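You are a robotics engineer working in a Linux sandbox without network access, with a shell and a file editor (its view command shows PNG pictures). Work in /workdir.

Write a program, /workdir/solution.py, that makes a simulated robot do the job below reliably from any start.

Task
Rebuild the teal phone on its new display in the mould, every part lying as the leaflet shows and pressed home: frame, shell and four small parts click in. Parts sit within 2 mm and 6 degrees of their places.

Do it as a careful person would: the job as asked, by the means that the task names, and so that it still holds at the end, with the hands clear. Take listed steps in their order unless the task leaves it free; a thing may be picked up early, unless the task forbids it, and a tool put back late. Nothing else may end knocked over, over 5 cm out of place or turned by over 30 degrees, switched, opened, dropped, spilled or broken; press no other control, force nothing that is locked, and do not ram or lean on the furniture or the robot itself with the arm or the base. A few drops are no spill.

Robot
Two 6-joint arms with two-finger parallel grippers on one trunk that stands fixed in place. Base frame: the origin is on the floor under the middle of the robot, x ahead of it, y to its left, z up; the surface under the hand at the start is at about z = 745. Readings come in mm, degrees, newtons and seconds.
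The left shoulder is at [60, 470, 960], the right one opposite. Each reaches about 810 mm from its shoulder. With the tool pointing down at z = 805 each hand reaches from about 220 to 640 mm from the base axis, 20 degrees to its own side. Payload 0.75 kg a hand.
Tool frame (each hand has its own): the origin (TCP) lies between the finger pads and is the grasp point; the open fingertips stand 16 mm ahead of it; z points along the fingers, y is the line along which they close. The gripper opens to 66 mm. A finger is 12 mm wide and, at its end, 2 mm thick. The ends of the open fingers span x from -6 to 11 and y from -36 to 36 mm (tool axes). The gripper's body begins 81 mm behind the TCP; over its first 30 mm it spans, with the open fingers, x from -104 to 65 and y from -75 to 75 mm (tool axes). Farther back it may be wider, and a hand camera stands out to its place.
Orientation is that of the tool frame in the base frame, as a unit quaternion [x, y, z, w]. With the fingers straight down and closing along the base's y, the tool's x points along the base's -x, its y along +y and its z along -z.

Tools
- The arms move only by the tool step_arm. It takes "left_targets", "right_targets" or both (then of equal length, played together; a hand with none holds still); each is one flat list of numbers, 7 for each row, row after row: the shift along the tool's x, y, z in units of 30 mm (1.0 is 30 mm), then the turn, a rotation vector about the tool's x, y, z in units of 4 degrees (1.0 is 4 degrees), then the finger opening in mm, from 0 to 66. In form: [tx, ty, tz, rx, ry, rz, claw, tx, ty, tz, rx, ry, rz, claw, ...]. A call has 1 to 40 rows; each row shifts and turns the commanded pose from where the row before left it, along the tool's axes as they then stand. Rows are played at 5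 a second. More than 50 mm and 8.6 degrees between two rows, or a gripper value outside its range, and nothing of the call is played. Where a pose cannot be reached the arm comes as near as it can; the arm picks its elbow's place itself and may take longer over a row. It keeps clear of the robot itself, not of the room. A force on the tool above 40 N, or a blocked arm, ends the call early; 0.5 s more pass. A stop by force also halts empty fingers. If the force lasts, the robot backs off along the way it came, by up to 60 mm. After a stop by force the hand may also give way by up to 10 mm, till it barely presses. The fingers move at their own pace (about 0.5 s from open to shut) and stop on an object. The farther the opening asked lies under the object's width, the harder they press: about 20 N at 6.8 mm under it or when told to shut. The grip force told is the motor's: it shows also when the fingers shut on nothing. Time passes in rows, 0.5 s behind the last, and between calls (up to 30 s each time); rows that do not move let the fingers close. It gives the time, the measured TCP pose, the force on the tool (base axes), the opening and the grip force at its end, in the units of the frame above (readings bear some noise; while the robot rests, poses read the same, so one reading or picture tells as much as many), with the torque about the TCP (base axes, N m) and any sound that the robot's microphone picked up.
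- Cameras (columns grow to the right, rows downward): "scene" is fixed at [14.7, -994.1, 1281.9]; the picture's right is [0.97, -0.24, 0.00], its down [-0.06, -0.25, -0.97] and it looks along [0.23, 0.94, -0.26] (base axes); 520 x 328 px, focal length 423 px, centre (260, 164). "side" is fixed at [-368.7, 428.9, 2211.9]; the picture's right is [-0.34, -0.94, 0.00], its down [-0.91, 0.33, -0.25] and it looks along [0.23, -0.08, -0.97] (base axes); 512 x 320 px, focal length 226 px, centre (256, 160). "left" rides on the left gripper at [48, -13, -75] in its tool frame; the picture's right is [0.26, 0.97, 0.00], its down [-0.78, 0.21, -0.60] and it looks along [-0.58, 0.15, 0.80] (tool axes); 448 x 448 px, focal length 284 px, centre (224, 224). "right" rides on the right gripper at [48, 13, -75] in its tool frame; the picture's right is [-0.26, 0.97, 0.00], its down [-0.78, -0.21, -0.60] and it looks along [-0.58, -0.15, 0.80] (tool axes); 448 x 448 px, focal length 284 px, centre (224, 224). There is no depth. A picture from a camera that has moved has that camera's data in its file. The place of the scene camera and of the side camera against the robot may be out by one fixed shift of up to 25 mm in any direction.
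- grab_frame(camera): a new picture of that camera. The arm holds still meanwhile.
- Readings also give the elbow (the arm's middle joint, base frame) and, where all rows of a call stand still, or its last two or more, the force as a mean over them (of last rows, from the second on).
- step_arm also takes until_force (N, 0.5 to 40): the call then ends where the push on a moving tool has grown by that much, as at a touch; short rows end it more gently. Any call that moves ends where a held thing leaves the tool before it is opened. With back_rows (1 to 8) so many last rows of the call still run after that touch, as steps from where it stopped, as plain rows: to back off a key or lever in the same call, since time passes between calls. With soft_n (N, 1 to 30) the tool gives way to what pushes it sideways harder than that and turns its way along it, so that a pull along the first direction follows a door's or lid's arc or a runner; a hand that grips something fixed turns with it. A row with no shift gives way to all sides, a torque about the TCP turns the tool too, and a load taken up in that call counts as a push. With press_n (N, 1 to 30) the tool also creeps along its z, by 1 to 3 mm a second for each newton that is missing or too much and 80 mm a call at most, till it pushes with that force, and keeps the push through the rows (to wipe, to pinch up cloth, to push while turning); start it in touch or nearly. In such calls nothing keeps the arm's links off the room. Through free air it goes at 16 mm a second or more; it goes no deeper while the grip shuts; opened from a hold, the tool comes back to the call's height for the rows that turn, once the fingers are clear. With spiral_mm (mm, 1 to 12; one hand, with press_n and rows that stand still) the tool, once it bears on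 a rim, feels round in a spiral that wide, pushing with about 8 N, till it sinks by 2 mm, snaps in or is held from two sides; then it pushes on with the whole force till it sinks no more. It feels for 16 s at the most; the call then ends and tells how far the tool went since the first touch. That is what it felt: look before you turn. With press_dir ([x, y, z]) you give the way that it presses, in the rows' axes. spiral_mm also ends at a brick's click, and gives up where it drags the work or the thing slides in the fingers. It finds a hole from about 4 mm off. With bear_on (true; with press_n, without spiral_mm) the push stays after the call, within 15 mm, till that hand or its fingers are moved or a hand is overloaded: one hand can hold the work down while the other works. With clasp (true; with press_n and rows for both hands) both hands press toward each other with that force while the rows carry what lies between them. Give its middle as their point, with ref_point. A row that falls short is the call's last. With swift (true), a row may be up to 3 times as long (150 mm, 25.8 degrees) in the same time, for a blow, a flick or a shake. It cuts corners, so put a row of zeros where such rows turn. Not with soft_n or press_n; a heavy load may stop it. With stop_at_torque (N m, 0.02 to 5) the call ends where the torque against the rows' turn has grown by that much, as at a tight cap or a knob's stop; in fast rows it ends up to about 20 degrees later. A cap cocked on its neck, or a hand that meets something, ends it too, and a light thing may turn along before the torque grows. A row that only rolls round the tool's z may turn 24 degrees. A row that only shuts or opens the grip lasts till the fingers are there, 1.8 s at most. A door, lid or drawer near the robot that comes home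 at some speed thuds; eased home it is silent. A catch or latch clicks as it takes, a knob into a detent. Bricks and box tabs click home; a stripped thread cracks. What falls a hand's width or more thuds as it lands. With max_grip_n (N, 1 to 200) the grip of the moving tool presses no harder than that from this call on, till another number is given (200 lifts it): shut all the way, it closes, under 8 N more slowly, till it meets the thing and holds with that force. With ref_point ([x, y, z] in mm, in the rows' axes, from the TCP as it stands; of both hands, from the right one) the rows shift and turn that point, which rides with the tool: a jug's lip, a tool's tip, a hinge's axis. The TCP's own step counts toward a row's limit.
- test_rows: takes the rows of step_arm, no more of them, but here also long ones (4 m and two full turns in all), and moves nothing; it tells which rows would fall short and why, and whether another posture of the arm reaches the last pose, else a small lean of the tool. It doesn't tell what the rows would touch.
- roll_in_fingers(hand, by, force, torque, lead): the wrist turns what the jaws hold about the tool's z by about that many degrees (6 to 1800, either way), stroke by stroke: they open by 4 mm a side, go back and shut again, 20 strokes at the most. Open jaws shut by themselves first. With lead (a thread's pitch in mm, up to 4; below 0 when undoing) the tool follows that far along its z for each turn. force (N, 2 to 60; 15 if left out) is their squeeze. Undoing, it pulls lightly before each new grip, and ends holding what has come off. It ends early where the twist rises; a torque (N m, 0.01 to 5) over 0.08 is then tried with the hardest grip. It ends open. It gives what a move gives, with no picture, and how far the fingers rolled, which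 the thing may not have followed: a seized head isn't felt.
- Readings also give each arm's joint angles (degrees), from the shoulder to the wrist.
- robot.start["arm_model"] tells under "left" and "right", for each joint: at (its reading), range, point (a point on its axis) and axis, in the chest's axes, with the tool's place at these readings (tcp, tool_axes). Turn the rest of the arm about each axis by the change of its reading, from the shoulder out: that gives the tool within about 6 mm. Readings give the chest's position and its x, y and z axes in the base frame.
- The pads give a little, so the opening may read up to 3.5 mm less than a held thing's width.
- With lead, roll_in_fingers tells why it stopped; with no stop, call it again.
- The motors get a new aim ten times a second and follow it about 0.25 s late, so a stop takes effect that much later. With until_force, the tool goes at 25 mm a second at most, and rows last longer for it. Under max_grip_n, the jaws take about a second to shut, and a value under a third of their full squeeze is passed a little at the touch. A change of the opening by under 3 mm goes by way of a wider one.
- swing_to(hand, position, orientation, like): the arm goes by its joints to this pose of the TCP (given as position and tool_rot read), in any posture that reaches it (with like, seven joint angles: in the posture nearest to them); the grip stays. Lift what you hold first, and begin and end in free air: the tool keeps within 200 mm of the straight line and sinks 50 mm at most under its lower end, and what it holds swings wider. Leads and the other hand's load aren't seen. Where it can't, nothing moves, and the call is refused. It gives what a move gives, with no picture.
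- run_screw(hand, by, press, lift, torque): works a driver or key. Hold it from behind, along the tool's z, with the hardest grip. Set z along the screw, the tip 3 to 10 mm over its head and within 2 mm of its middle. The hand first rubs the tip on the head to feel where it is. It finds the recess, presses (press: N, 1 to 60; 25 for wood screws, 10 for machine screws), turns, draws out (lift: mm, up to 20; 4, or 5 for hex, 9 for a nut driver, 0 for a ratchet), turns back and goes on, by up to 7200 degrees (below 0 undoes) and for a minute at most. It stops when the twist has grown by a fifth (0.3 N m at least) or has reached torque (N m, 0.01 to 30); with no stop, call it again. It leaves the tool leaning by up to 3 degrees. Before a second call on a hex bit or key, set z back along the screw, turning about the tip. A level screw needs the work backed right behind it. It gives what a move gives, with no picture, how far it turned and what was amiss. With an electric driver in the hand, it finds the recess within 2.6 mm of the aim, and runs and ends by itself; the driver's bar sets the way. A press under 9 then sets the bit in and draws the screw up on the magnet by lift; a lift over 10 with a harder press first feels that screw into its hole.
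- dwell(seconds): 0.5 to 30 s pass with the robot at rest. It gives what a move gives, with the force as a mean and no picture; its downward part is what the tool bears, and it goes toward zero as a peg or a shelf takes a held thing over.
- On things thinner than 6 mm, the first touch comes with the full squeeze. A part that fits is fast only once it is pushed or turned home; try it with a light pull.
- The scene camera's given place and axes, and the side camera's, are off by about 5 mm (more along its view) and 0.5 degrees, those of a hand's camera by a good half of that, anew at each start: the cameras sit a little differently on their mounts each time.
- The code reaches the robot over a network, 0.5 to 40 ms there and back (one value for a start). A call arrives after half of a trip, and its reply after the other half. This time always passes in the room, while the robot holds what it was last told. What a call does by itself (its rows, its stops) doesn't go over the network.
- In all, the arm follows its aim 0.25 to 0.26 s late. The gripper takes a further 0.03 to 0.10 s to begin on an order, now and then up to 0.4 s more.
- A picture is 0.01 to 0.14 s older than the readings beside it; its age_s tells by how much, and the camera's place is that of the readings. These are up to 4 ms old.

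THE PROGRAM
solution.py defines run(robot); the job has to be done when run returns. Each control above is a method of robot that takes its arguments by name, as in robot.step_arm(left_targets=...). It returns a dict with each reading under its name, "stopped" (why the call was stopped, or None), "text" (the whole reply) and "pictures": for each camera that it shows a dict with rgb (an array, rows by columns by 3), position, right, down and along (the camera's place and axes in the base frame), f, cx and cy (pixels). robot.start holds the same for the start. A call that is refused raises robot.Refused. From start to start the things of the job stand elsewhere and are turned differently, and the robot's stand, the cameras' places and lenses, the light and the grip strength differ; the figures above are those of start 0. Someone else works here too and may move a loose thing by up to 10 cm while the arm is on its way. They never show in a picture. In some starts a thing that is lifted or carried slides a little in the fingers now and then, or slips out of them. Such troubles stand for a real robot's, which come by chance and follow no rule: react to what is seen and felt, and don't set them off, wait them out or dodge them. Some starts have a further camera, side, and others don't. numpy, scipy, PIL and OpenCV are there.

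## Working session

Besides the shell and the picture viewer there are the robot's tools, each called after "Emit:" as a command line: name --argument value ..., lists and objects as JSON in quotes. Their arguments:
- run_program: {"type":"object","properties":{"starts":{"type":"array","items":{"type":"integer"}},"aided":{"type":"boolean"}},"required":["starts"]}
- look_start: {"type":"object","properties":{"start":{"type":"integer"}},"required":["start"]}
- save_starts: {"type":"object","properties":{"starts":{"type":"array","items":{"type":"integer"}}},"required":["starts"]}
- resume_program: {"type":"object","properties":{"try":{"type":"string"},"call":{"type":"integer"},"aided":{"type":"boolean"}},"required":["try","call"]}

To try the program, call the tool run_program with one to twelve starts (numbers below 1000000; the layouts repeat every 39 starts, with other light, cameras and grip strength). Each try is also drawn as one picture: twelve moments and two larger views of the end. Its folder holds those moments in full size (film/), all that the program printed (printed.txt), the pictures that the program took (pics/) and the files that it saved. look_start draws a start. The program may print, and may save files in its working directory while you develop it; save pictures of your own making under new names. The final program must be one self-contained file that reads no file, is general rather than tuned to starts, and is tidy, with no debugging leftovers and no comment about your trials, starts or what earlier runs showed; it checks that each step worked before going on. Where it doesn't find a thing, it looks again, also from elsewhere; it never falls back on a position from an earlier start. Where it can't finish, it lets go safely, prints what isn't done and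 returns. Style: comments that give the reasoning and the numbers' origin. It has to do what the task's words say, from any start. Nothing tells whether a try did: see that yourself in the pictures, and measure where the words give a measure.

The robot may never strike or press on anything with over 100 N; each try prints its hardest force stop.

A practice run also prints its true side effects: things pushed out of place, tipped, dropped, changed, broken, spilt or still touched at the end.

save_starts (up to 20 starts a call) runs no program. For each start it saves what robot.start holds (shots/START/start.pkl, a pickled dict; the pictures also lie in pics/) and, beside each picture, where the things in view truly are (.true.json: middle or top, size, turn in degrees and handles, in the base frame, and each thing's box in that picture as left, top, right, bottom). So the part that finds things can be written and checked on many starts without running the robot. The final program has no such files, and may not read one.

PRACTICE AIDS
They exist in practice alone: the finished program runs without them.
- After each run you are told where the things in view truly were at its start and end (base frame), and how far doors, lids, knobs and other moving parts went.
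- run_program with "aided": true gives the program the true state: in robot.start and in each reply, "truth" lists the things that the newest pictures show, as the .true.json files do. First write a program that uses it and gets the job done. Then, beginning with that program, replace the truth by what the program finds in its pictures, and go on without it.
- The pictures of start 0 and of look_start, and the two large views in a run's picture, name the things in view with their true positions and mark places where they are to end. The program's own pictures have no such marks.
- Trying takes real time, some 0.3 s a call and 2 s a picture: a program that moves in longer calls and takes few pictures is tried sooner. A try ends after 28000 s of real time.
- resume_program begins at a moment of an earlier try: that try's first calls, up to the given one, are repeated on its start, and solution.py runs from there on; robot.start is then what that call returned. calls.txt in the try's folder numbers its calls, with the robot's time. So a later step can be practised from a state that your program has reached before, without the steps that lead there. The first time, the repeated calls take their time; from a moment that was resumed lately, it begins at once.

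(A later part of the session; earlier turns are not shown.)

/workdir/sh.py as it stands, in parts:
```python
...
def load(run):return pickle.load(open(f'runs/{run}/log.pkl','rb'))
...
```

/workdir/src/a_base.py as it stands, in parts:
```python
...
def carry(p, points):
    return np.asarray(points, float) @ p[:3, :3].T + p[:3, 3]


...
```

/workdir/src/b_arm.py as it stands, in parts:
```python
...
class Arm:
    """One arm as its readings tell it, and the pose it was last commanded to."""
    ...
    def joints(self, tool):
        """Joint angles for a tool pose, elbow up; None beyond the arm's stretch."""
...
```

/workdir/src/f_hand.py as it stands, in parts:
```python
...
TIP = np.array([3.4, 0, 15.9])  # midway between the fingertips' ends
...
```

```bash
cd /workdir && cat src/g_bench.py src/h_job.py src/z_dev.py x3.py
```

```text
# ---------------------------------------------------------------- what is where


class Trouble(Exception):
    """A step can't be finished."""


def corners(part, place):
    return carry(place, np.concatenate([lifted(outline(*slab.plan)[0], z) for slab in SHAPES[part] for z in (slab.z0, slab.z1)]))


class Bench:
    """Which parts lie on each station, posed in its axes; and how the hands find them."""

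    def __init__(self):
        self.parts = {station: {part: flat(*at, PEDESTAL) for part, at in parts.items()} for station, parts in WAITING.items()}

    def bodies(self, station):
        lying = [(SHAPES[part], at) for part, at in self.parts[station].items()]
        return [(SHAPES[station], np.eye(4))] + lying + [(SHAPES['posts'], np.eye(4))] * (station == 'mould')

    def sight(self, hand, station, near, half):
        """Seek a station in a new picture, within half of a point. Tells whether it was found."""
        view, bodies = hand.look(), self.bodies(station)
        yaws = np.arange(-180, 0 if station == 'mould' else 180, 8)  # the mould looks the same both ways round
        place, score = search(view, bodies, near, 0.7 * PEDESTAL, norm(SHAPES[station][0].plan[2:4]) / 2 + 12, half, yaws, 3)
        log('sight', station, score, place[:3, 3], yaw_of(place))
        if score < 0.4:
            return False
        hand.loosen(station, 15, 6, 0 if station in hand.place else 3)
        hand.place[station] = flat(*place[:2, 3], hand.place.get(station, place)[2, 3], yaw_of(place))
        return hand.fix(view, station, bodies)

    def locate(self, hand, station, spots):
        """Look over these spots until the station is found; then look again from right over it."""
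        for spot in spots:
            near = np.r_[spot, TABLE]
            hand.travel(hand.vantage(near, 330))
            if self.sight(hand, station, near, 220):
                hand.travel(hand.vantage(hand.place[station][:3, 3], 250))
                if hand.fix(hand.look(), station, self.bodies(station)):
                    return
        raise Trouble(f'the {station} was not found')

    def watch(self, hand, station, held=None):
        """Take a picture at a station and learn from it. held is a part in the fingers with its pose in the tool."""
        view = hand.look()
        fingers = view.hidden.copy()
        if held:
            view.hide(corners(held[0], hand.tool @ held[1]))
        hand.loosen(station, 0.2, 0.1)
        if not hand.fix(view, station, self.bodies(station)):
            raise Trouble(f'the {station} is not where it was')
        view.hidden = fingers
        return view

    def measure(self, hand, view, station, part, place, leeway, reaches=(7, 3, 2)):
        """Fit one part, expected at this place, in a picture of a station. Gives its place and the fit."""
        bodies = [(slabs, hand.place[station] @ at) for slabs, at in self.bodies(station) if slabs is not SHAPES[part]]
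        fit = align(view, bodies + [(SHAPES[part], place)], [len(bodies)], place, leeway, reaches)
        log('measure', part, fit.share, fit.count, twist(inv(place) @ fit.motion @ place))
        return fit.motion @ place, fit

# ---------------------------------------------------------------- the job

# host: what a part lies on, and at: where on it. yaw: 0 or 180 grips across the part's width, 90 along its length.
# depth: how far the fingertips stay over its underside. lead: the height over its place at which it meets its guides.
Step = namedtuple('Step', 'part host at yaw depth lead')
STEPS = [Step('display', 'mould', (0, 0, 17.2), 0, -1.2, 6),
         Step('frame', 'display', (0, 0, 1.7), 0, -1.0, 5),
         Step('vib', 'frame', (-55.5, 18.6, 0.7), 180, 1.0, 1),
         Step('selfie', 'frame', (-55.5, -15, 0.7), 180, 1.0, 1),
         Step('ear', 'frame', (-55.5, 2, 0.7), 90, 1.0, 1),
         Step('main', 'frame', (-34.5, 0, 0.7), 180, -0.8, 3.5),
         Step('shield', 'main', (-3.1, -9, 0.7), 180, 0.3, 1.3),
         Step('cam', 'main', (-5.1, 14, 0.7), 90, 0.8, 0.7),
         Step('charge', 'frame', (49.2, 2, 0.7), 0, -0.8, 3.5),
         Step('speaker', 'frame', (49.5, -18.4, 0.7), 90, 1.3, 1),
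         Step('jack', 'frame', (52, 20, 0.7), 0, 1.3, 1),
         Step('batt', 'frame', (8.5, 0, 0.7), 0, 1.5, 1),
         Step('shell', 'frame', (0, 0, 0.7), 0, 2, 4),
         Step('glass', 'shell', (-39.5, 14, 6.7), 180, 0.6, 0.5)]
WORK = dict(mould=flat(285, -45, TABLE, -90), modules=flat(440, -280, TABLE, -90))
LYING = spread(1.5, 1.5, 0.02, 0.02, 0.02, 5)


def gripping(place, yaw, height=0, lean=0):
    """The tool's pose with its fingertips at this height over a place."""
    return place @ flat(z=height, yaw=yaw) @ pose(axes=turn((0, lean, 0)) @ DOWN) @ pose(-TIP)


def width(step):
    return SHAPES[step.part][0].plan[2 if step.yaw % 180 else 3]


class Job:
    def __init__(self, robot):
        self.bench, self.left, self.right = Bench(), Hand(robot, 'left'), Hand(robot, 'right')

    def park(self, hand):
        hand.travel(pose((330, -420 * hand.mirror, 950), DOWN))

    def prepare(self):
        for hand in (self.left, self.right):
            hand.swing(pose((350, -400 * hand.mirror, 950), DOWN))
            views = []
            for opening in (40, 66):
                hand.fingers(opening)
                views.append(hand.look())
            log('cal', hand.calibrate(views), hand.mount[:3, 3])
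        self.bench.locate(self.left, 'panels', [(500, 340)])
        self.bench.locate(self.left, 'mould', [(530, 120)])
        self.park(self.left)
        self.bench.locate(self.right, 'modules', [(500, -130)])
        self.home = dict(panels=self.left.place['panels'], mould=self.left.place['mould'], modules=self.right.place['modules'])
        self.slide(self.right, 'modules', WORK['modules'], (48, -52, 4.5), 90)
        self.park(self.right)
        self.slide(self.left, 'mould', WORK['mould'], (-20, 0, 12), 0, 44)

    def slide(self, hand, station, goal, handle, yaw, span=0):
        """Slide a station over the table: by the fingertips' friction on it, or gripping something span wide."""
        def tool(place, lean):
            return gripping(place @ flat(*handle), yaw, 0, lean)

        start = hand.place[station]
        goal = flat(*goal[:2, 3], start[2, 3], yaw_of(goal))
        lean = max(range(-40, 41, 5), key=lambda a: min(30, *(hand.spare(tool(p, a)) for p in (start, goal))) - abs(a) / 10)
        hand.fingers(min(span + 14, 66) if span else 30)
        hand.travel(hand.above(tool(start, lean), 45))
        self.bench.watch(hand, station)
        start = hand.place[station]
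        hand.move(hand.above(tool(start, lean), 25), 10)
        left = hand.creep(tool(start, lean), 0 if span else -3)
        lag = hand.lag()
        if span:
            hand.fingers(0, 200)
        log('slide', station, lean, left, hand.opening)
        hand.play([hand.command] * 2, press_n=4)
        end = tool(goal, lean)
        for _ in range(5):
            if norm((end - hand.tool)[:2, 3]) < 4:
                break
            hand.move(flat(z=hand.tool[2, 3] - end[2, 3]) @ end, 10, press_n=4)
            log('slid', twist(inv(end) @ hand.tool), hand.force, hand.opening, hand.lag() - lag)
        hand.play(hand.line(hand.forward(hand.joints(hand.pose) + lag), 5))
        if span:
            hand.fingers(min(span + 14, 66))
        hand.shift((0, 0, 60), 15)
        hand.fingers(66)
        self.bench.locate(hand, station, [goal[:2, 3]])
        log('now', station, hand.place[station][:3, 3], yaw_of(hand.place[station]), hand.bias)

    def pick(self, hand, station, step):
        """Gives the part's pose in the tool."""
        bench, part = self.bench, step.part
        lying = bench.parts[station]

        def goal():
            return gripping(hand.place[station] @ lying[part], step.yaw, step.depth)

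        def check():
            view = bench.watch(hand, station)
            place, fit = bench.measure(hand, view, station, part, hand.place[station] @ lying[part], LYING)
            lying[part] = inv(hand.place[station]) @ place

        hand.grip = min(66, width(step) + 12)
        hand.travel(hand.above(goal(), 42), TABLE + 60)
        check()
        hand.move(hand.above(goal(), 28), 8)
        hand.move(hand.above(goal(), 15), 5)
        check()
        hand.creep(goal())
        log('at part', part, twist(inv(goal()) @ hand.tool))
        hand.fingers(0, 8)
        check()
        held, before = inv(hand.tool) @ hand.place[station] @ lying.pop(part), hand.tip
        log('gripped', hand.opening - width(step), twist(inv(gripping(np.eye(4), step.yaw, step.depth)) @ inv(held)))
        hand.rise(22)
        log('risen', hand.tip - before)
        return held

    def seat(self, step):
        """A part's place in the mould's axes."""
        return self.bench.parts['mould'].get(step.host, np.eye(4)) @ flat(*step.at)

    def put(self, hand, step, held):
        bench, part = self.bench, step.part

        def goal(height=0):
            return flat(z=height) @ hand.place['mould'] @ self.seat(step) @ inv(held)

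        def check():
            view = bench.watch(hand, 'mould', (part, held))
            axes = pose(axes=(inv(held) @ pose(axes=DOWN))[:3, :3])
            change = np.kron(np.eye(2), axes[:3, :3])
            place, fit = bench.measure(hand, view, 'mould', part, hand.tool @ held, change @ spread(0.7, 0.3, 0.2, 0.3, 2, 1) @ change.T)
            return inv(hand.tool) @ place

        hand.travel(hand.above(goal(step.lead), 42), TABLE + 60)
        log('carried', hand.opening - width(step))
        held = check()
        hand.move(hand.above(goal(step.lead), 28), 8)
        hand.move(hand.above(goal(step.lead), 15), 5)
        held = check()
        hand.creep(goal(step.lead))
        log('at lead', part, twist(inv(goal()) @ hand.tool))
        held = check()
        hand.play([hand.forward(hand.joints(hand.command) + STICTION * (0, 1, 0, 0, -1, 0))])
        for _ in range(10):
            before = hand.tip
            hand.edge_down(1.2, 0.8 * (carry(goal(), TIP) - before))
            log('  down', twist(inv(goal()) @ hand.tool), hand.force)
            if before[2] - hand.tip[2] < 0.15:
                break
        hand.relax()
        check()
        hand.fingers(max(hand.opening + 3.2, width(step) + (3 if width(step) < 50 else 7)))
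        log('let go', twist(inv(goal()) @ hand.tool))
        bench.parts['mould'][part] = self.seat(step)
        self.inspect(hand, step)
        before = hand.tip
        hand.rise(25)
        log('risen', hand.tip - before)
        hand.fingers(66)
        self.inspect(hand, step)

    def preview(self, hand, step):
        hand.travel(hand.above(gripping(hand.place['mould'] @ self.seat(step), step.yaw), 60), TABLE + 80)
        self.bench.watch(hand, 'mould')

    def inspect(self, hand, step):
        view = self.bench.watch(hand, 'mould')
        seat = hand.place['mould'] @ self.seat(step)
        place, fit = self.bench.measure(hand, view, 'mould', step.part, seat, LYING)
        self.bench.measure(hand, view, 'mould', step.part, place, spread(1, 1, 1, 5, 5, 3), (3, 2))
        if fit.share > 0.5:
            self.bench.parts['mould'][step.part] = inv(hand.place['mould']) @ place

    def press(self, hand, step, at, yaw, forces):
        top = max(slab.z1 for slab in SHAPES[step.part] if np.all(np.abs(np.subtract(slab.plan[:2], at)) < np.divide(slab.plan[2:4], 2)))

        def goal():
            return gripping(hand.place['mould'] @ self.bench.parts['mould'][step.part] @ flat(*at), yaw, top)

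        hand.fingers(0, 8)
        hand.move(hand.above(goal(), 26), 15)
        hand.move(hand.above(goal(), 14), 5)
        hand.creep(goal(), -2)
        log('touch', step.part, at, twist(inv(goal()) @ hand.tool), hand.force)
        start, done = hand.command, 0
        for force in forces:
            hand.play(hand.line(hand.pushing(force - done), 4))
            done = force
            log('  press', force, twist(inv(goal()) @ hand.tool), hand.force)
        hand.play(hand.line(start, 8))
        log('  eased', twist(inv(goal()) @ hand.tool), hand.force)
        hand.rise(22)

import pickle,time
LOG=[];HANDS={}
def fmt(a):
    if isinstance(a,np.ndarray):return '['+' '.join(f'{x:.2f}' if abs(x)<10 else f'{x:.1f}' for x in a.ravel())+']'
    return f'{a:.2f}' if isinstance(a,(float,np.floating)) else str(a)
CALLS=[0,0.]
def log(*a):
    s=f'{CALLS[0]} {CALLS[1]:.0f}s '+' '.join(fmt(x) for x in a);LOG.append(dict(k='log',s=s))
    with open('log.txt','a') as f:f.write(s+'\n')
_note=Arm.note
def note(self,reply):
    _note(self,reply)
    if reply is self.robot.start and not hasattr(self,'command'):return
    CALLS[0]+=1;CALLS[1]=reply['t']
    extra=[l for l in reply['text'].split('\n') if not l.startswith(('t:','left_','right_','chest ','left joints','right joints'))]
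    if extra or reply.get('stopped'):log('TEXT',extra,reply.get('stopped'))
    LOG.append(dict(k='arm',n=CALLS[0],t=reply['t'],h=self.side,pose=self.pose,tool=self.tool,cmd=self.command,F=self.force,op=self.opening,grip=self.grip,ff=reply[self.side+'_finger_force']))
Arm.note=note
_look=Hand.look
def look(self):
    v=_look(self);CALLS[0]+=1
    v.entry=dict(k='pic',n=CALLS[0],h=self.side,pic=dict(rgb=np.rint(v.image**2-12).astype(np.uint8),f=v.focal,cx=224,cy=224,position=v.told[:3,3],right=v.told[:3,0],down=v.told[:3,1],along=v.told[:3,2]),cam=v.camera,hidden=np.packbits(v.hidden),tool=self.tool,pose=self.pose,mount=self.mount,op=self.opening,tag='')
    LOG.append(v.entry);return v
Hand.look=look
def dump():pickle.dump(LOG,open('log.pkl','wb'))

def save(job,name):
    rb=job.left.robot;st={}
    for h in(job.left,job.right):st[h.side]={k:v for k,v in h.__dict__.items() if k!='robot'}
    st['job']={k:v for k,v in job.__dict__.items() if k not in('left','right','bench')};st['parts']=job.bench.parts;st['calls']=list(CALLS)
    pickle.dump(st,open(f'state_{name}.pkl','wb'));log('SAVED',name)
def restore(robot,path):
    st=pickle.load(open(path,'rb'));job=Job.__new__(Job);job.__dict__.update(st['job']);job.bench=Bench();job.bench.parts=st['parts'];CALLS[:]=st['calls']
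    for side in('left','right'):
        h=Hand.__new__(Hand);h.__dict__.update(st[side]);h.robot=robot;setattr(job,side,h)
    return job
def dump():
    names={id(v):k for k,v in SHAPES.items()}
    for e in LOG:
        if 'bodies' in e:e['bodies']=[(names.get(id(s),s),p) for s,p in e['bodies']]
    pickle.dump(LOG,open('log.pkl','wb'))
def run(robot):
  try:
    J=Job(robot);J.prepare();save(J,'prepared')
    for step in STEPS[:2]:
        if step.part=='display':J.preview(J.left,step)
        held=J.pick(J.left,'panels',step);J.put(J.left,step,held);save(J,step.part)
    for at in((0,0),(-40,0)):J.press(J.left,STEPS[1],at,0,(5,10,15,20,25))
    J.left.fingers(66);J.inspect(J.left,STEPS[1]);save(J,'pressed')
  finally:dump()
```

```bash
cd /workdir && cat sh.py tr.py; ls runs | tail -12; ls start0/pics; cat runs/017_start2/log.txt | tail -75
```

```text
# usage: sh.py run scale cols crop(x0,y0,x1,y1|-) overlay(0/1) calls...   (negative = from the end)
from dev import *
def load(run):return pickle.load(open(f'runs/{run}/log.pkl','rb'))
def viewof(e):
    v=View(e['pic'],e['cam']);v.hidden=np.unpackbits(e['hidden']).reshape(448,448);return v
def bod(e):return [(SHAPES[s] if isinstance(s,str) else s,p) for s,p in e['bodies']]
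if __name__=='__main__':
    P=[e for e in load(sys.argv[1]) if e['k']=='pic'];sc=float(sys.argv[2]);cr=[0,0,448,448] if sys.argv[4]=='-' else [int(x) for x in sys.argv[4].split(',')]
    ims=[]
    for a in sys.argv[6:]:
        a=int(a);e=P[a] if a<0 else min(P,key=lambda e:abs(e['n']-a));v=viewof(e)
        im=overlay(v,bod(e),sc=sc) if sys.argv[5]=='1' and 'bodies' in e else cv2.resize(rgb(v.image),None,fx=sc,fy=sc,interpolation=cv2.INTER_CUBIC if sc>=1 else cv2.INTER_AREA)
        ims.append(label(im[int(cr[1]*sc):int(cr[3]*sc),int(cr[0]*sc):int(cr[2]*sc)].copy(),str(e['n'])))
    mont(ims,int(sys.argv[3]))
from sh import *
L=load(sys.argv[1]);a,b=int(sys.argv[2]),int(sys.argv[3]);last=None
for e in L:
    if e['k']=='arm' and a<=e['n']<=b:
        tip=carry(e['tool'],TIP);c=carry(e['cmd'],TIP);r=carry(e['pose'],TIP)
        print(e['n'],f"{e['t']:.1f}",'tip',tip.round(1),'d',(r-last[0]).round(1) if last else '','dcmd',(c-last[1]).round(1) if last else '','tilt',(e['tool'][:2,2]*57.3).round(1),'F',e['F'],e['op'],e['ff']);last=(r,c)
013_start29
013_start31
013_start37
014_start12
014_start2
014_start31
015_start2
015_start26
016_start2
016_start26
017_start2
017_start29
000_left.json
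000_left.png
000_right.json
000_right.png
000_scene.json
000_scene.png
000_side.json
000_side.png
87 97s fix panels 9 0.79 364 [0.14 0.39 0.29 0.02 -0.02 -0.04] sd [0.02 0.06 0.05 0.05 0.05 0.03]
87 97s measure display 0.84 293 [-0.04 -0.00 0.01 0.00 0.01 0.00]
87 97s gripped -0.20 [1.39 -0.02 -0.20 0.44 0.06 0.23]
88 99s risen [-2.36 0.50 20.4]
89 102s carried -0.20
90 102s fix mould 5 1.00 27 [-0.19 -0.31 0.29 -0.07 0.06 0.11] sd [0.24 0.39 0.40 0.14 0.15 0.14]
90 102s measure display 0.84 294 [-0.17 -0.02 0.02 0.04 0.07 0.03]
93 105s fix mould 9 1.00 67 [-0.43 -0.64 0.79 -0.07 0.06 -0.02] sd [0.13 0.31 0.08 0.12 0.15 0.07]
93 105s measure display 0.94 329 [0.03 0.01 -0.01 -0.23 0.07 -0.01]
100 111s at lead display [1.88 0.71 -6.13 0.31 0.51 -0.13]
101 111s fix mould 9 1.00 78 [-0.31 -0.56 0.50 -0.11 -0.05 -0.07] sd [0.08 0.30 0.08 0.11 0.12 0.08]
101 111s measure display 0.91 318 [0.00 0.00 0.00 -0.06 0.07 -0.01]
103 113s   down [0.45 1.13 -8.35 0.46 0.31 -0.20] [-2.20 5.80 0.80]
105 114s fix mould 9 1.00 67 [-0.23 -0.10 0.25 0.05 -0.01 -0.05] sd [0.09 0.30 0.08 0.11 0.12 0.08]
105 114s measure display 0.91 319 [-0.00 0.00 0.00 -0.04 0.00 0.00]
106 114s let go [-0.93 1.97 -8.77 0.34 -0.22 -0.21]
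107 114s fix mould 9 0.87 331 [-0.07 0.88 1.02 -0.14 0.27 -0.08] sd [0.02 0.06 0.06 0.05 0.07 0.03]
107 114s measure display 0.89 327 [0.05 0.02 0.02 0.01 -0.01 -0.01]
107 114s measure display 0.91 333 [-0.11 -0.03 0.15 0.29 -0.04 0.03]
108 116s risen [-0.47 1.12 18.5]
110 117s fix mould 5 0.78 307 [0.11 0.58 0.55 -0.06 0.18 0.05] sd [0.05 0.08 0.08 0.06 0.08 0.04]
110 117s measure display 0.75 276 [0.14 0.04 0.02 0.00 -0.01 0.00]
110 117s measure display 0.77 284 [-0.17 -0.03 0.26 0.28 -0.11 0.02]
110 117s SAVED display
112 121s fix panels 9 0.86 505 [-0.07 2.05 -1.17 0.25 0.06 0.04] sd [0.07 0.07 0.07 0.06 0.06 0.03]
112 121s measure frame 0.95 343 [-0.00 -0.02 -0.01 -0.00 0.00 -0.02]
115 124s fix panels 9 0.87 426 [-0.06 -0.25 -0.41 0.15 -0.15 -0.05] sd [0.03 0.04 0.06 0.05 0.08 0.03]
115 124s measure frame 0.90 344 [0.01 -0.01 -0.01 -0.00 0.00 -0.02]
122 130s at part frame [0.58 1.51 -2.42 0.23 0.12 0.16]
124 132s fix panels 9 0.86 361 [1.68 -0.35 0.33 0.12 0.06 -0.09] sd [0.02 0.03 0.06 0.05 0.09 0.03]
124 132s measure frame 0.92 344 [0.00 0.00 -0.00 -0.00 0.00 -0.00]
124 132s gripped -4.10 [0.36 -0.09 -2.11 0.03 0.18 -0.17]
125 134s risen [-1.31 0.01 18.2]
126 137s carried -4.10
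127 137s fix mould 5 1.00 25 [0.58 0.13 -0.21 0.05 -0.14 0.06] sd [0.23 0.38 0.37 0.14 0.14 0.14]
127 137s measure frame 0.87 327 [-0.07 0.00 0.03 -0.14 0.11 0.04]
130 140s fix mould 9 0.98 63 [-0.75 -0.70 -0.47 -0.16 -0.34 0.07] sd [0.09 0.34 0.30 0.13 0.13 0.09]
130 140s measure frame 0.80 298 [-0.01 0.02 0.01 0.16 -0.03 0.00]
139 148s at lead frame [0.17 -0.48 -4.35 0.19 0.08 0.25]
140 148s fix mould 9 1.00 73 [0.09 -0.62 -0.05 -0.08 0.04 -0.05] sd [0.09 0.29 0.08 0.10 0.12 0.08]
140 148s measure frame 0.87 330 [-0.01 0.01 -0.04 -0.11 0.05 0.00]
142 149s   down [0.57 -0.76 -3.73 -0.03 0.05 0.16] [-1.80 7.50 1.30]
143 150s   down [0.67 -0.95 -3.25 -0.11 0.13 0.16] [-2.60 5.50 2.70]
144 151s   down [0.67 -0.66 -2.25 -0.11 0.13 0.17] [-3.20 11.2 3.30]
145 152s   down [-0.34 -0.08 -2.23 -0.12 -0.03 0.16] [-0.80 1.30 5.70]
146 153s TEXT ['heard: snap'] None
147 153s fix mould 9 1.00 73 [0.19 -0.44 0.08 -0.06 0.02 0.07] sd [0.08 0.28 0.08 0.10 0.12 0.08]
147 153s measure frame 0.87 324 [-1.17 -0.04 -0.03 0.03 -0.08 -0.01]
148 154s let go [-0.67 0.53 -1.82 -0.35 -0.44 0.28]
149 154s fix mould 9 0.86 364 [0.23 0.55 0.89 0.17 0.12 -0.15] sd [0.02 0.03 0.05 0.05 0.07 0.04]
149 154s measure frame 0.82 324 [-0.00 0.01 0.01 0.00 -0.00 0.01]
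149 154s measure frame 0.85 336 [-0.00 -0.04 0.34 0.27 -0.43 -0.03]
150 156s risen [-0.86 3.27 16.6]
152 157s fix mould 5 0.86 383 [0.52 0.27 0.69 0.19 0.16 -0.16] sd [0.04 0.04 0.06 0.06 0.07 0.04]
152 157s measure frame 0.82 321 [-0.00 0.03 0.01 0.00 -0.00 0.02]
152 157s measure frame 0.86 337 [-0.06 -0.04 0.49 -0.19 -0.22 -0.03]
152 157s SAVED frame
161 170s touch frame (0, 0) [-0.57 0.45 -1.30 0.03 -0.06 0.35] [1.20 -1.90 -1.30]
162 171s   press 5 [0.04 0.12 0.41 -0.05 -0.30 0.37] [4.80 -9.60 5.40]
163 172s   press 10 [0.14 0.04 0.50 -0.04 -0.14 0.37] [0.50 -2.00 8.30]
164 173s   press 15 [0.03 -0.03 0.57 -0.12 0.11 0.44] [-2.90 6.10 12.6]
165 174s   press 20 [0.02 -0.04 0.76 -0.29 -0.05 0.46] [1.30 -2.70 18.7]
166 175s   press 25 [0.11 -0.13 0.85 -0.37 0.03 0.45] [0.60 -2.20 22.1]
167 177s   eased [-0.05 0.14 0.22 0.20 -0.07 0.36] [-1.80 1.20 -0.80]
174 184s touch frame (-40, 0) [-2.59 3.35 -13.4 -0.43 -0.43 0.09] [2.20 -3.70 -4.30]
175 185s   press 5 [-1.99 3.45 -12.6 -0.42 -0.43 0.10] [0.10 -2.50 -2.20]
176 186s   press 10 [-0.26 2.28 -10.5 -0.33 -0.20 0.11] [2.40 -5.00 -1.20]
177 187s   press 15 [1.14 2.32 -10.2 -0.31 0.13 0.27] [-0.20 -1.90 1.80]
178 188s   press 20 [3.58 0.99 -2.70 0.06 1.08 0.28] [-1.90 2.90 1.60]
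179 189s   press 25 [4.69 0.71 1.09 0.24 1.40 0.29] [-1.40 3.20 5.50]
180 190s   eased [-1.36 2.39 -11.0 -0.17 -0.04 0.09] [1.50 -2.50 -3.50]
183 193s fix mould 5 0.88 464 [-0.18 0.78 -0.54 -0.24 0.34 0.02] sd [0.08 0.06 0.09 0.05 0.08 0.04]
183 193s measure frame 0.81 365 [-0.07 0.06 0.01 0.00 -0.00 -0.03]
183 193s measure frame 0.86 385 [-0.37 -0.05 0.81 -0.16 0.29 -0.01]
183 193s SAVED pressed
```

View /workdir/start0/pics/000_left.png

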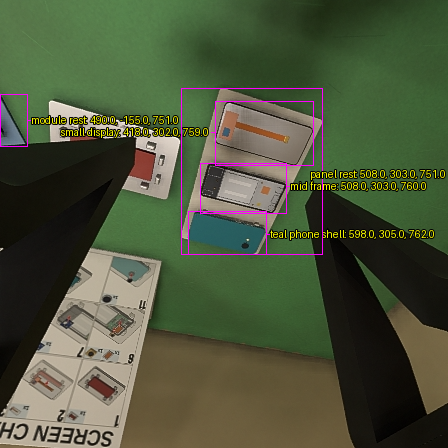

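```bash
cd /workdir && ls shots/0/ shots/0/pics; python3 -c "
import json,glob
for f in sorted(glob.glob('shots/0/pics/*.true.json'))[:4]:
    d=json.load(open(f));print(f,type(d))
d=json.load(open('shots/0/pics/000_side.true.json')) if glob.glob('shots/0/pics/000_side.true.json') else None
for t in (d if isinstance(d,list) else d.get('things',d)):print({k:v for k,v in t.items() if k!='box'})
"; cat dev.py; ls runs/017_start2 runs/017_start2/film; cat runs/017_start2/printed.txt | tail
```

```text
shots/0/:
pics
start.pkl

shots/0/pics:
000_left.json
000_left.png
000_left.true.json
000_right.json
000_right.png
000_right.true.json
000_scene.json
000_scene.png
000_scene.true.json
000_side.json
000_side.png
000_side.true.json
shots/0/pics/000_left.true.json <class 'dict'>
shots/0/pics/000_right.true.json <class 'dict'>
shots/0/pics/000_scene.true.json <class 'dict'>
shots/0/pics/000_side.true.json <class 'dict'>
{'name': 'small display', 'centre': [418.0, 302.0, 759.0], 'size': [128.0, 59.0, 2.0], 'yaw': -89.0, 'tilt': 0, 'foot_top_z': [758.0, 760.0]}
{'name': 'earpiece', 'centre': [405.0, -158.0, 760.0], 'size': [7.0, 14.0, 4.0], 'yaw': -66.0, 'tilt': 0, 'foot_top_z': [758.0, 762.0]}
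{'name': 'selfie camera', 'centre': [424.0, -200.0, 760.0], 'size': [8.0, 8.0, 5.0], 'yaw': -66.0, 'tilt': 0, 'foot_top_z': [758.0, 763.0]}
{'name': 'vibration motor', 'centre': [387.0, -116.0, 760.0], 'size': [9.0, 9.0, 4.0], 'yaw': -66.0, 'tilt': 0, 'foot_top_z': [758.0, 762.0]}
{'name': 'main board', 'centre': [511.0, -67.0, 759.0], 'size': [28.0, 50.0, 2.0], 'yaw': -66.0, 'tilt': 0, 'foot_top_z': [758.0, 760.0]}
{'name': 'charging board', 'centre': [534.0, -118.0, 760.0], 'size': [20.0, 22.0, 4.0], 'yaw': -66.0, 'tilt': 0, 'foot_top_z': [758.0, 762.0]}
{'name': 'headphone jack', 'centre': [445.0, -247.0, 760.0], 'size': [14.0, 7.0, 4.0], 'yaw': -66.0, 'tilt': 0, 'foot_top_z': [758.0, 762.0]}
{'name': 'slim battery', 'centre': [564.0, -185.0, 760.0], 'size': [53.0, 43.0, 5.0], 'yaw': -66.0, 'tilt': 0, 'foot_top_z': [758.0, 763.0]}
{'name': 'mid frame', 'centre': [508.0, 303.0, 760.0], 'size': [128.0, 59.0, 5.0], 'yaw': -89.0, 'tilt': 0, 'foot_top_z': [758.0, 763.0]}
{'name': 'main camera', 'centre': [438.0, -93.0, 760.0], 'size': [11.0, 11.0, 4.0], 'yaw': -66.0, 'tilt': 0, 'foot_top_z': [758.0, 762.0]}
{'name': 'shield lid', 'centre': [459.0, -141.0, 759.0], 'size': [17.0, 25.0, 2.0], 'yaw': -66.0, 'tilt': 0, 'foot_top_z': [758.0, 760.0]}
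{'name': 'loudspeaker', 'centre': [481.0, -190.0, 760.0], 'size': [19.0, 13.0, 4.0], 'yaw': -66.0, 'tilt': 0, 'foot_top_z': [758.0, 762.0]}
{'name': 'teal phone shell', 'centre': [598.0, 305.0, 762.0], 'size': [128.0, 59.0, 7.0], 'yaw': -89.0, 'tilt': 0, 'foot_top_z': [758.0, 765.0]}
{'name': 'camera glass', 'centre': [502.0, -237.0, 759.0], 'size': [13.0, 13.0, 3.0], 'yaw': -66.0, 'tilt': 0, 'foot_top_z': [758.0, 761.0]}
{'name': 'module rest', 'centre': [490.0, -155.0, 751.0], 'size': [206.0, 204.0, 13.0], 'yaw': -66.0, 'tilt': 0, 'foot_top_z': [745.0, 758.0]}
{'name': 'panel rest', 'centre': [508.0, 303.0, 751.0], 'size': [150.0, 262.0, 13.0], 'yaw': -89.0, 'tilt': 0, 'foot_top_z': [745.0, 758.0]}
import pickle,json,sys,time,glob,os
for f in ['a_base','b_arm','c_model','d_things','e_vision','f_hand','g_bench']: exec(open(f'/workdir/src/{f}.py').read())
PL={'vib':(-78,-78),'ear':(-32,-78),'selfie':(14,-78),'jack':(66,-78),'glass':(80,-22),'speaker':(28,-22),'shield':(-26,-22),'cam':(-78,-22),'main':(-72,56),'charge':(-16,56),'batt':(58,56)}
PP={'display':(0,-90),'frame':(0,0),'shell':(0,90)}
def group(n):
    if n=='mould': return [(SHAPES[n],np.eye(4))]
    return [(SHAPES[n],np.eye(4))]+[(SHAPES[k],flat(*xy,13)) for k,xy in (PL if n=='modules' else PP).items()]
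def rough_hide(v,h):
    P=np.array([[[0,135],[140,128],[140,168],[10,448],[0,448]],[[312,172],[292,204],[335,448],[448,448],[448,240]]])
    if h=='right':P[...,0]=447-P[...,0]
    cv2.fillPoly(v.hidden,[P[0]],1);cv2.fillPoly(v.hidden,[P[1]],1);v.hidden=cv2.dilate(v.hidden,np.ones((9,9)))
def rgb(im): return np.clip(im**2-12,0,255).astype(np.uint8)[...,::-1].copy()
def overlay(v,bodies,wanted=None,sc=2,ground=GREEN):
    im=cv2.resize(rgb(v.image),None,fx=sc,fy=sc,interpolation=cv2.INTER_CUBIC)
    e=Edges(v,bodies,range(len(bodies)) if wanted is None else wanted,2,ground)
    if len(e.points):
        f,w=e.match(np.zeros(len(e.points)),.7)
        for p,k in zip(e.pixels,w):
            cv2.circle(im,tuple(np.rint(((p+.5)*sc-.5)*16).astype(int)),12,(0,255,0) if k>.15 else (0,0,255),-1,cv2.LINE_AA,4)
    return im
def mont(ims,cols,out='/workdir/v/a.png'):
    h=max(i.shape[0] for i in ims);w=max(i.shape[1] for i in ims)
    M=np.zeros(((len(ims)+cols-1)//cols*h,cols*w,3),np.uint8)
    for k,i in enumerate(ims):
        r,c=divmod(k,cols);M[r*h:r*h+i.shape[0],c*w:c*w+i.shape[1]]=i
    cv2.imwrite(out,M)
def label(im,t): cv2.putText(im,t,(3,13),0,.45,(0,255,255),1);return im
np.set_printoptions(suppress=True,precision=2,linewidth=160)
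runs/017_start2:
calls.txt
film
film.png
log.pkl
log.txt
pics
printed.txt
solution.py
state_display.pkl
state_frame.pkl
state_prepared.pkl
state_pressed.pkl

runs/017_start2/film:
00_0s.png
01_18s.png
02_28s.png
03_46s.png
04_72s.png
05_82s.png
06_99s.png
07_111s.png
08_130s.png
09_154s.png
10_172s.png
11_193s.png
```

```bash
cd /workdir && cat > tj.py <<'E'
from sh import *
class R: start={'chest position':[0,0,959.9]}
def mkarm(side):
    a=Arm.__new__(Arm);a.mirror=1 if side=='right' else -1;a.shoulder=np.array([0,0,959.9])+(60,-470*a.mirror,0);return a
A={s:mkarm(s) for s in('left','right')}
if __name__=='__main__':
  L=load(sys.argv[1]);a,b=int(sys.argv[2]),int(sys.argv[3]);last=None
  for e in L:
    if e['k']=='arm' and a<=e['n']<=b:
        m=A[e['h']];q=m.joints(e['pose']);c=m.joints(e['cmd']);r=carry(e['pose'],TIP);ct=carry(e['cmd'],TIP)
        if last:print(e['n'],f"{e['t']:.1f}",'dtip',(r-last[0]).round(1),'dc',(ct-last[2]).round(1),'dq',(q-last[1]).round(2),'lag',(c-q).round(2),'F',e['F'])
        last=(r,q,ct)
E
python3 tj.py 017_start2 89 168
```

```text
91 103.3 dtip [ -0.4  -2.6 -27.4] dc [ -1.7  -0.9 -30.7] dq [-0.    3.28 -1.   -0.4  -1.45 -0.33] lag [ 0.15 -1.57 -0.73 -0.23  1.48 -0.26] F [-0.3  1.8  1.9]
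92 104.7 dtip [ -3.1   5.2 -20.2] dc [ -4.9   3.7 -16.4] dq [-0.07  0.07  3.84 -0.04 -3.67 -0.14] lag [-0.08 -2.04 -0.61 -0.22  1.69 -0.36] F [ 3.2 -3.8  0.7]
94 105.8 dtip [-3.   0.9 -5.2] dc [-2.2  0.5 -4. ] dq [-0.22 -0.02  1.08 -0.06 -0.97 -0.16] lag [-0.03 -2.11 -0.72 -0.17  1.77 -0.33] F [ 3.  -5.4  0.8]
95 106.5 dtip [-0.9 -0.5 -1.9] dc [-1.  -0.2 -2.3] dq [-0.12  0.09  0.2   0.05 -0.4  -0.12] lag [-0.01 -2.09 -0.7  -0.22  1.82 -0.3 ] F [ 1.9 -5.5  0.6]
96 107.4 dtip [-0.8  0.6 -1.7] dc [-0.8  0.1 -1.4] dq [-0.05 -0.08  0.5  -0.01 -0.42 -0.03] lag [-0.03 -2.01 -0.91 -0.21  1.95 -0.32] F [ 2.2 -5.9  0. ]
97 108.3 dtip [-0.3  0.  -0.1] dc [-0.3 -0.1 -0.7] dq [-0.05  0.11 -0.21  0.06  0.24 -0.07] lag [-0.01 -2.07 -0.66 -0.27  1.62 -0.27] F [ 0.8 -0.3  1.3]
98 109.2 dtip [-0.1  0.  -0.1] dc [-0.3 -0.1 -0.6] dq [-0.01 -0.    0.02 -0.   -0.02 -0.01] lag [-0.03 -2.02 -0.65 -0.28  1.56 -0.29] F [ 0.1 -0.6  1.3]
99 110.2 dtip [-0.6  0.8 -2.1] dc [-0.2 -0.1 -0.6] dq [-0.01  0.02  0.38 -0.06 -0.3   0.03] lag [-0.05 -2.   -1.   -0.22  1.78 -0.34] F [ 1.7 -4.8  0.9]
100 110.9 dtip [0.1 0.4 0.9] dc [ 2.6 -2.1  8. ] dq [-0.01 -0.12  0.05  0.11  0.11 -0.05] lag [ 0.11 -2.48 -1.45 -0.33  1.87 -0.04] F [-0.7  3.7 -1.6]
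102 111.8 dtip [ 0.4 -2.   2.3] dc [-0.4  0.8 -5.9] dq [-0.02 -0.08 -0.31 -0.06 -0.02 -0.01] lag [ 0.13 -1.81 -1.14 -0.27  1.69 -0.03] F [-4.6 11.  -0.4]
103 112.7 dtip [-0.1  0.2  0.1] dc [-0.5 -0.1 -1.2] dq [ 0.02  0.03 -0.07 -0.05  0.15  0.03] lag [ 0.06 -1.77 -0.95 -0.22  1.36 -0.1 ] F [-2.2  5.8  0.8]
104 113.5 dtip [ 0.2 -0.4  0.1] dc [ 2.6 -2.1  8. ] dq [ 0.    0.11 -0.23  0.    0.13 -0.  ] lag [ 0.21 -2.48 -1.11 -0.22  1.43  0.15] F [-2.   4.7 -0.7]
106 114.4 dtip [ 0.6 -1.   0.3] dc [0. 0. 0.] dq [ 0.04 -0.12  0.18 -0.07 -0.46  0.08] lag [ 0.17 -2.37 -1.29 -0.15  1.89  0.08] F [-0.1 -2.7  0.1]
108 116.4 dtip [-0.6  1.2 18.5] dc [ 0.3 -0.7 30.9] dq [-0.01 -1.09 -1.56  0.07  3.41 -0.17] lag [ 0.18 -3.4  -1.69 -0.17  2.16  0.07] F [ 1.1 -0.5 -4.4]
109 117.1 dtip [ 0.1 -0.1  0.4] dc [0. 0. 0.] dq [ 0.01  0.01 -0.09  0.    0.08  0.  ] lag [ 0.17 -3.41 -1.6  -0.17  2.08  0.07] F [ 0.7 -0.6 -3. ]
111 120.8 dtip [231.  399.2  16.6] dc [232.9 405.5  -3.7] dq [ 51.99 -22.69  39.35   0.14 -19.24  63.48] lag [ 0.05 -1.59 -1.92  0.09  2.58 -0.  ] F [-4.6  1.8  1.8]
113 122.4 dtip [ -4.   -0.5 -23.7] dc [ -7.9   0.8 -28.7] dq [-0.41  2.73  0.37  0.58 -1.68 -0.42] lag [ 0.07 -1.62 -0.82  0.12  2.07 -0.13] F [ 0.1 -0.3  1.7]
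114 123.7 dtip [ -8.4  -0.2 -16.2] dc [ -9.    0.1 -17.9] dq [-0.32  0.81  2.32  0.04 -2.79 -0.26] lag [ 0.08 -1.54 -0.66  0.12  2.04 -0.32] F [1.5 0.9 2.7]
116 124.9 dtip [-1.5  0.1 -3.6] dc [-2.1 -0.6 -4. ] dq [-0.06  0.26  0.38  0.06 -0.55 -0.09] lag [ 0.   -1.62 -0.41  0.04  1.78 -0.35] F [1.3 0.6 2.7]
117 125.8 dtip [-1.  -0.2 -4.7] dc [-1.8 -1.  -4. ] dq [-0.06  0.43  0.33 -0.02 -0.76 -0.02] lag [-0.12 -1.82 -0.23  0.04  1.79 -0.48] F [ 1.3 -0.8  3.3]
118 126.7 dtip [-2.9 -1.2 -4.5] dc [-2.1 -1.1 -3.5] dq [-0.24  0.19  0.75 -0.02 -0.95 -0.2 ] lag [-0.08 -1.85 -0.42  0.05  2.01 -0.45] F [ 2.2 -0.8  3. ]
119 127.6 dtip [-0.6  0.  -2.2] dc [-0.3 -0.3 -1.5] dq [-0.02  0.19  0.18 -0.01 -0.37 -0.  ] lag [-0.11 -1.88 -0.53  0.06  2.15 -0.49] F [0.  0.2 2.2]
120 128.5 dtip [ 0.5 -0.2 -0.4] dc [-0.1 -0.3 -0.6] dq [-0.01  0.13 -0.15  0.    0.02 -0.01] lag [-0.14 -1.94 -0.37  0.06  2.05 -0.51] F [-0.8 -0.1  2.1]
121 129.4 dtip [-0.5  0.1 -0.7] dc [-0.4 -0.2 -0.6] dq [-0.    0.01  0.15 -0.01 -0.16  0.  ] lag [-0.17 -1.94 -0.39  0.06  2.07 -0.54] F [-0.4  0.5  2.2]
122 130.3 dtip [ 1.3 -0.2  2.3] dc [4.2 0.1 6.4] dq [-0.03 -0.   -0.58  0.18  0.77 -0.25] lag [ 0.02 -2.53 -0.22 -0.12  1.5  -0.04] F [-1.5  0.6  0.1]
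123 131.8 dtip [ 0.1 -0.2  0.3] dc [0. 0. 0.] dq [-0.02 -0.02 -0.04  0.    0.06 -0.27] lag [ 0.04 -2.52 -0.17 -0.13  1.44  0.23] F [-4.6  1.7  1. ]
125 133.7 dtip [-1.4 -0.2 18.3] dc [ 1.1 -0.3 26.7] dq [-0.03 -2.35  0.02 -0.06  2.39  0.28] lag [ 0.07 -3.19 -0.91  0.02  2.39 -0.18] F [ 4.9 -0.4 -5.3]
126 136.9 dtip [-204.1 -399.9   55. ] dc [-207.3 -401.5   49. ] dq [-50.45  18.82 -47.4   -0.01  28.15 -62.15] lag [ 0.27 -1.2  -2.11 -0.24  2.12  0.08] F [-6.1 11.3  0.3]
128 138.3 dtip [  0.9  -1.8 -26.2] dc [ -1.2  -0.9 -27.6] dq [ 0.03  2.03  1.18 -0.08 -3.36 -0.01] lag [ 0.09 -1.57 -1.14 -0.16  1.89 -0.13] F [-1.2  2.7  2.4]
129 139.6 dtip [ -3.2   2.2 -12.3] dc [ -5.7   2.8 -14.5] dq [-0.26  0.16  2.11  0.15 -2.07 -0.23] lag [-0.08 -1.85 -0.18 -0.23  1.39 -0.38] F [ 0.6 -1.8  1.7]
131 140.8 dtip [-3.4  2.6 -7.8] dc [-2.3  0.9 -4. ] dq [-0.23 -0.    1.55  0.06 -1.15 -0.21] lag [-0.03 -2.06 -0.54 -0.29  1.55 -0.32] F [ 1.1 -1.5  1.1]
132 141.7 dtip [-1.9 -0.9 -1.2] dc [-1.7 -0.5 -4. ] dq [-0.19 -0.03  0.3  -0.06 -0.43 -0.17] lag [-0.02 -1.82 -0.46 -0.23  1.39 -0.31] F [-0.5  2.6  1.5]
133 142.4 dtip [-1.1 -0.6 -2.2] dc [-1.2  0.  -3.8] dq [-0.11  0.07  0.31 -0.06 -0.53 -0.08] lag [-0.02 -1.74 -0.3  -0.17  1.3  -0.32] F [ 1.  -2.7  2.6]
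134 143.2 dtip [-0.6  0.9 -3.1] dc [-0.5  0.6 -2.8] dq [-0.02 -0.02  0.66 -0.01 -0.64  0.  ] lag [-0.02 -1.71 -0.41 -0.17  1.39 -0.32] F [ 1.  -2.1  0.8]
135 144.1 dtip [-0.1 -0.1 -1.1] dc [-0.2 -0.  -1.4] dq [-0.03  0.01  0.19  0.05 -0.31 -0.04] lag [-0.01 -1.64 -0.49 -0.22  1.49 -0.3 ] F [ 0.7 -2.   2. ]
136 145.0 dtip [ 0.   0.  -0.5] dc [-0.3  0.1 -0.9] dq [ 0.    0.04  0.02 -0.   -0.06  0.  ] lag [-0.03 -1.68 -0.34 -0.22  1.38 -0.32] F [ 0.5 -1.7  1.9]
137 145.9 dtip [ 0.1 -0.1 -0.5] dc [-0.3  0.2 -0.7] dq [ 0.01  0.08 -0.05 -0.   -0.03  0.01] lag [-0.06 -1.77 -0.11 -0.22  1.25 -0.34] F [1.3 0.7 2.4]
138 146.8 dtip [-1.2  0.3 -1.3] dc [-0.4  0.1 -0.6] dq [-0.06  0.1   0.06 -0.1   0.04 -0.03] lag [-0.02 -1.9  -0.   -0.12  1.06 -0.33] F [ 1.  -1.8  1.8]
139 147.5 dtip [ 0.1  0.2 -0.4] dc [ 2.6 -2.2  7.9] dq [ 0.05 -0.05  0.17 -0.11 -0.18  0.1 ] lag [ 0.08 -2.45 -0.58 -0.01  1.43 -0.18] F [ 0.1  1.2 -1.4]
141 148.5 dtip [ 0.  -0.1  0. ] dc [-0.4  0.8 -5.9] dq [-0.    0.02 -0.05  0.    0.02 -0.  ] lag [ 0.08 -1.88 -0.53 -0.01  1.21 -0.17] F [-3.   6.8  1. ]
142 149.4 dtip [ 0.1  0.2 -0.3] dc [ 0.   0.  -1.2] dq [ 0.02 -0.01  0.08 -0.   -0.07  0.02] lag [ 0.06 -1.77 -0.55 -0.01  1.13 -0.19] F [-1.8  7.5  1.3]
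143 150.3 dtip [-0.2  0.1 -0.5] dc [ 0.   0.  -1.2] dq [-0.05  0.04  0.01  0.11 -0.01 -0.09] lag [ 0.11 -1.72 -0.51 -0.12  0.99 -0.09] F [-2.6  5.5  2.7]
144 151.2 dtip [ 0.3  0.  -1. ] dc [ 0.   0.  -1.2] dq [ 0.03  0.12 -0.03 -0.   -0.08  0.03] lag [ 0.09 -1.75 -0.42 -0.12  0.92 -0.12] F [-3.2 11.2  3.3]
145 152.1 dtip [ 0.6 -1.  -0. ] dc [ 0.   0.  -1.2] dq [ 0.03  0.16 -0.32 -0.06  0.01  0.05] lag [ 0.05 -1.82 -0.05 -0.06  0.77 -0.16] F [-0.8  1.3  5.7]
146 152.8 dtip [ 0.5 -0.5 -0.2] dc [ 2.6 -2.2  8. ] dq [ 0.03 -0.07  0.17 -0.01 -0.36  0.04] lag [ 0.17 -2.35 -0.62 -0.06  1.33  0.04] F [ 1.2 -2.9 -0.8]
148 154.0 dtip [ 0.3 -0.1 -0.1] dc [0. 0. 0.] dq [-0.01 -0.12  0.26  0.1  -0.35 -0.04] lag [ 0.18 -2.23 -0.88 -0.16  1.68  0.08] F [ 1.7 -4.6  0. ]
150 156.1 dtip [-1.   3.2 16.5] dc [ 0.3 -0.8 30.9] dq [ 0.02 -1.36 -0.64  0.1   2.92  0.07] lag [ 0.17 -3.11 -2.   -0.22  2.35 -0.12] F [ 1.  -1.5 -4.5]
151 156.8 dtip [ 0.  -0.1  0.4] dc [0. 0. 0.] dq [-0.   -0.01 -0.06  0.    0.07 -0.01] lag [ 0.17 -3.1  -1.94 -0.22  2.28 -0.11] F [ 0.1 -1.5 -4.5]
153 162.0 dtip [ 0.8 -3.1  5.4] dc [0. 0. 0.] dq [-0.02 -0.25 -0.59 -0.06  0.16 -0.18] lag [ 0.19 -2.85 -1.35 -0.16  2.11  0.07] F [ 3.3 -9.4 -2.1]
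154 162.7 dtip [ 9.  -2.2 16.8] dc [ 6.7 -1.1  3.8] dq [ 0.81 -0.09 -3.13 -0.16  2.79  0.75] lag [ 0.08 -1.32 -1.73 -0.33  1.93  0.32] F [-5.  11.   0.8]
155 164.4 dtip [ -2.2   0.4 -23.5] dc [ -4.9   0.9 -25.4] dq [-0.09  1.9   0.93 -0.28 -2.3   0.56] lag [-0.17 -1.45 -1.13 -0.23  1.88 -0.23] F [-3.3  7.8  0.5]
156 165.4 dtip [-2.6  1.1 -5.6] dc [-2.3  0.8 -4. ] dq [-0.17  0.26  0.6  -0.05 -0.51 -0.13] lag [-0.18 -1.92 -0.54 -0.19  1.4  -0.23] F [ 3.  -4.2  1.6]
157 166.3 dtip [-2.5  2.2 -6.4] dc [-2.2  0.9 -4. ] dq [-0.17  0.12  1.04  0.06 -0.76 -0.15] lag [-0.18 -2.24 -0.4  -0.26  1.17 -0.2 ] F [ 2.7 -4.5  1.6]
158 167.1 dtip [-1.4 -0.7 -1.8] dc [-1.1 -0.3 -2.6] dq [-0.1  -0.04  0.44 -0.17 -0.61 -0.1 ] lag [-0.19 -2.06 -0.59 -0.08  1.39 -0.2 ] F [ 2.4 -3.9  0.7]
159 168.0 dtip [-0.4 -0.1 -0.1] dc [-0.2  0.3 -1.8] dq [-0.04 -0.01  0.04 -0.   -0.03 -0.04] lag [-0.16 -2.01 -0.35 -0.09  1.1  -0.15] F [-0.8 -1.   1.6]
160 168.9 dtip [ 0.3 -0.4 -0.3] dc [-0.1  0.3 -1.7] dq [-0.03 -0.05  0.15  0.1  -0.31  0.02] lag [-0.13 -1.92 -0.25 -0.19  1.11 -0.16] F [ 1.4 -4.7  2. ]
161 169.6 dtip [ 0.4  0.3 -0.3] dc [ 2.6 -2.2  8. ] dq [ 0.01  0.04 -0.02  0.11  0.03 -0.02] lag [ 0.01 -2.56 -0.63 -0.3   1.28  0.11] F [ 1.2 -1.9 -1.3]
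162 170.8 dtip [-0.3  0.5 -1.7] dc [-1.1  3.4 -7.9] dq [-0.   -0.26  0.86 -0.02 -0.85  0.03] lag [ 0.01 -1.68 -1.12 -0.17  2.13  0.08] F [ 4.8 -9.6  5.4]
163 171.9 dtip [-0.1  0.1 -0.1] dc [-1.1  3.5 -7.9] dq [-0.02  0.11 -0.2   0.06  0.24 -0.05] lag [ 0.03 -1.19 -0.56 -0.11  1.88  0.14] F [ 0.5 -2.   8.3]
164 173.0 dtip [-0.1 -0.  -0.1] dc [-1.2  3.6 -7.8] dq [-0.07  0.21 -0.39  0.17  0.39 -0.05] lag [ 0.1  -0.78  0.2  -0.18  1.49  0.19] F [-2.9  6.1 12.6]
165 174.1 dtip [ 0.  -0.  -0.2] dc [-1.2  3.7 -7.7] dq [-0.03 -0.17  0.38  0.1  -0.42 -0.06] lag [ 0.14  0.    0.18 -0.17  1.9   0.25] F [ 1.3 -2.7 18.7]
166 175.2 dtip [-0.1  0.1 -0.1] dc [-1.3  3.8 -7.6] dq [-0.04  0.02 -0.02  0.11  0.05 -0.08] lag [ 0.18  0.6   0.57 -0.19  1.84  0.33] F [ 0.6 -2.2 22.1]
167 176.9 dtip [ 0.1 -0.2  0.7] dc [  5.9 -18.1  38.9] dq [ 0.22  0.13 -0.38 -0.59  0.38  0.31] lag [-0.04 -2.59 -0.87 -0.13  1.5   0.  ] F [-1.8  1.2 -0.8]
168 178.7 dtip [-1.3  2.3 17.1] dc [ 0.3 -0.8 27.9] dq [ 0.   -1.4  -0.67 -0.05  2.79  0.01] lag [-0.04 -3.19 -1.81 -0.05  1.92 -0.14] F [-0.1 -1.4 -4.3]
```

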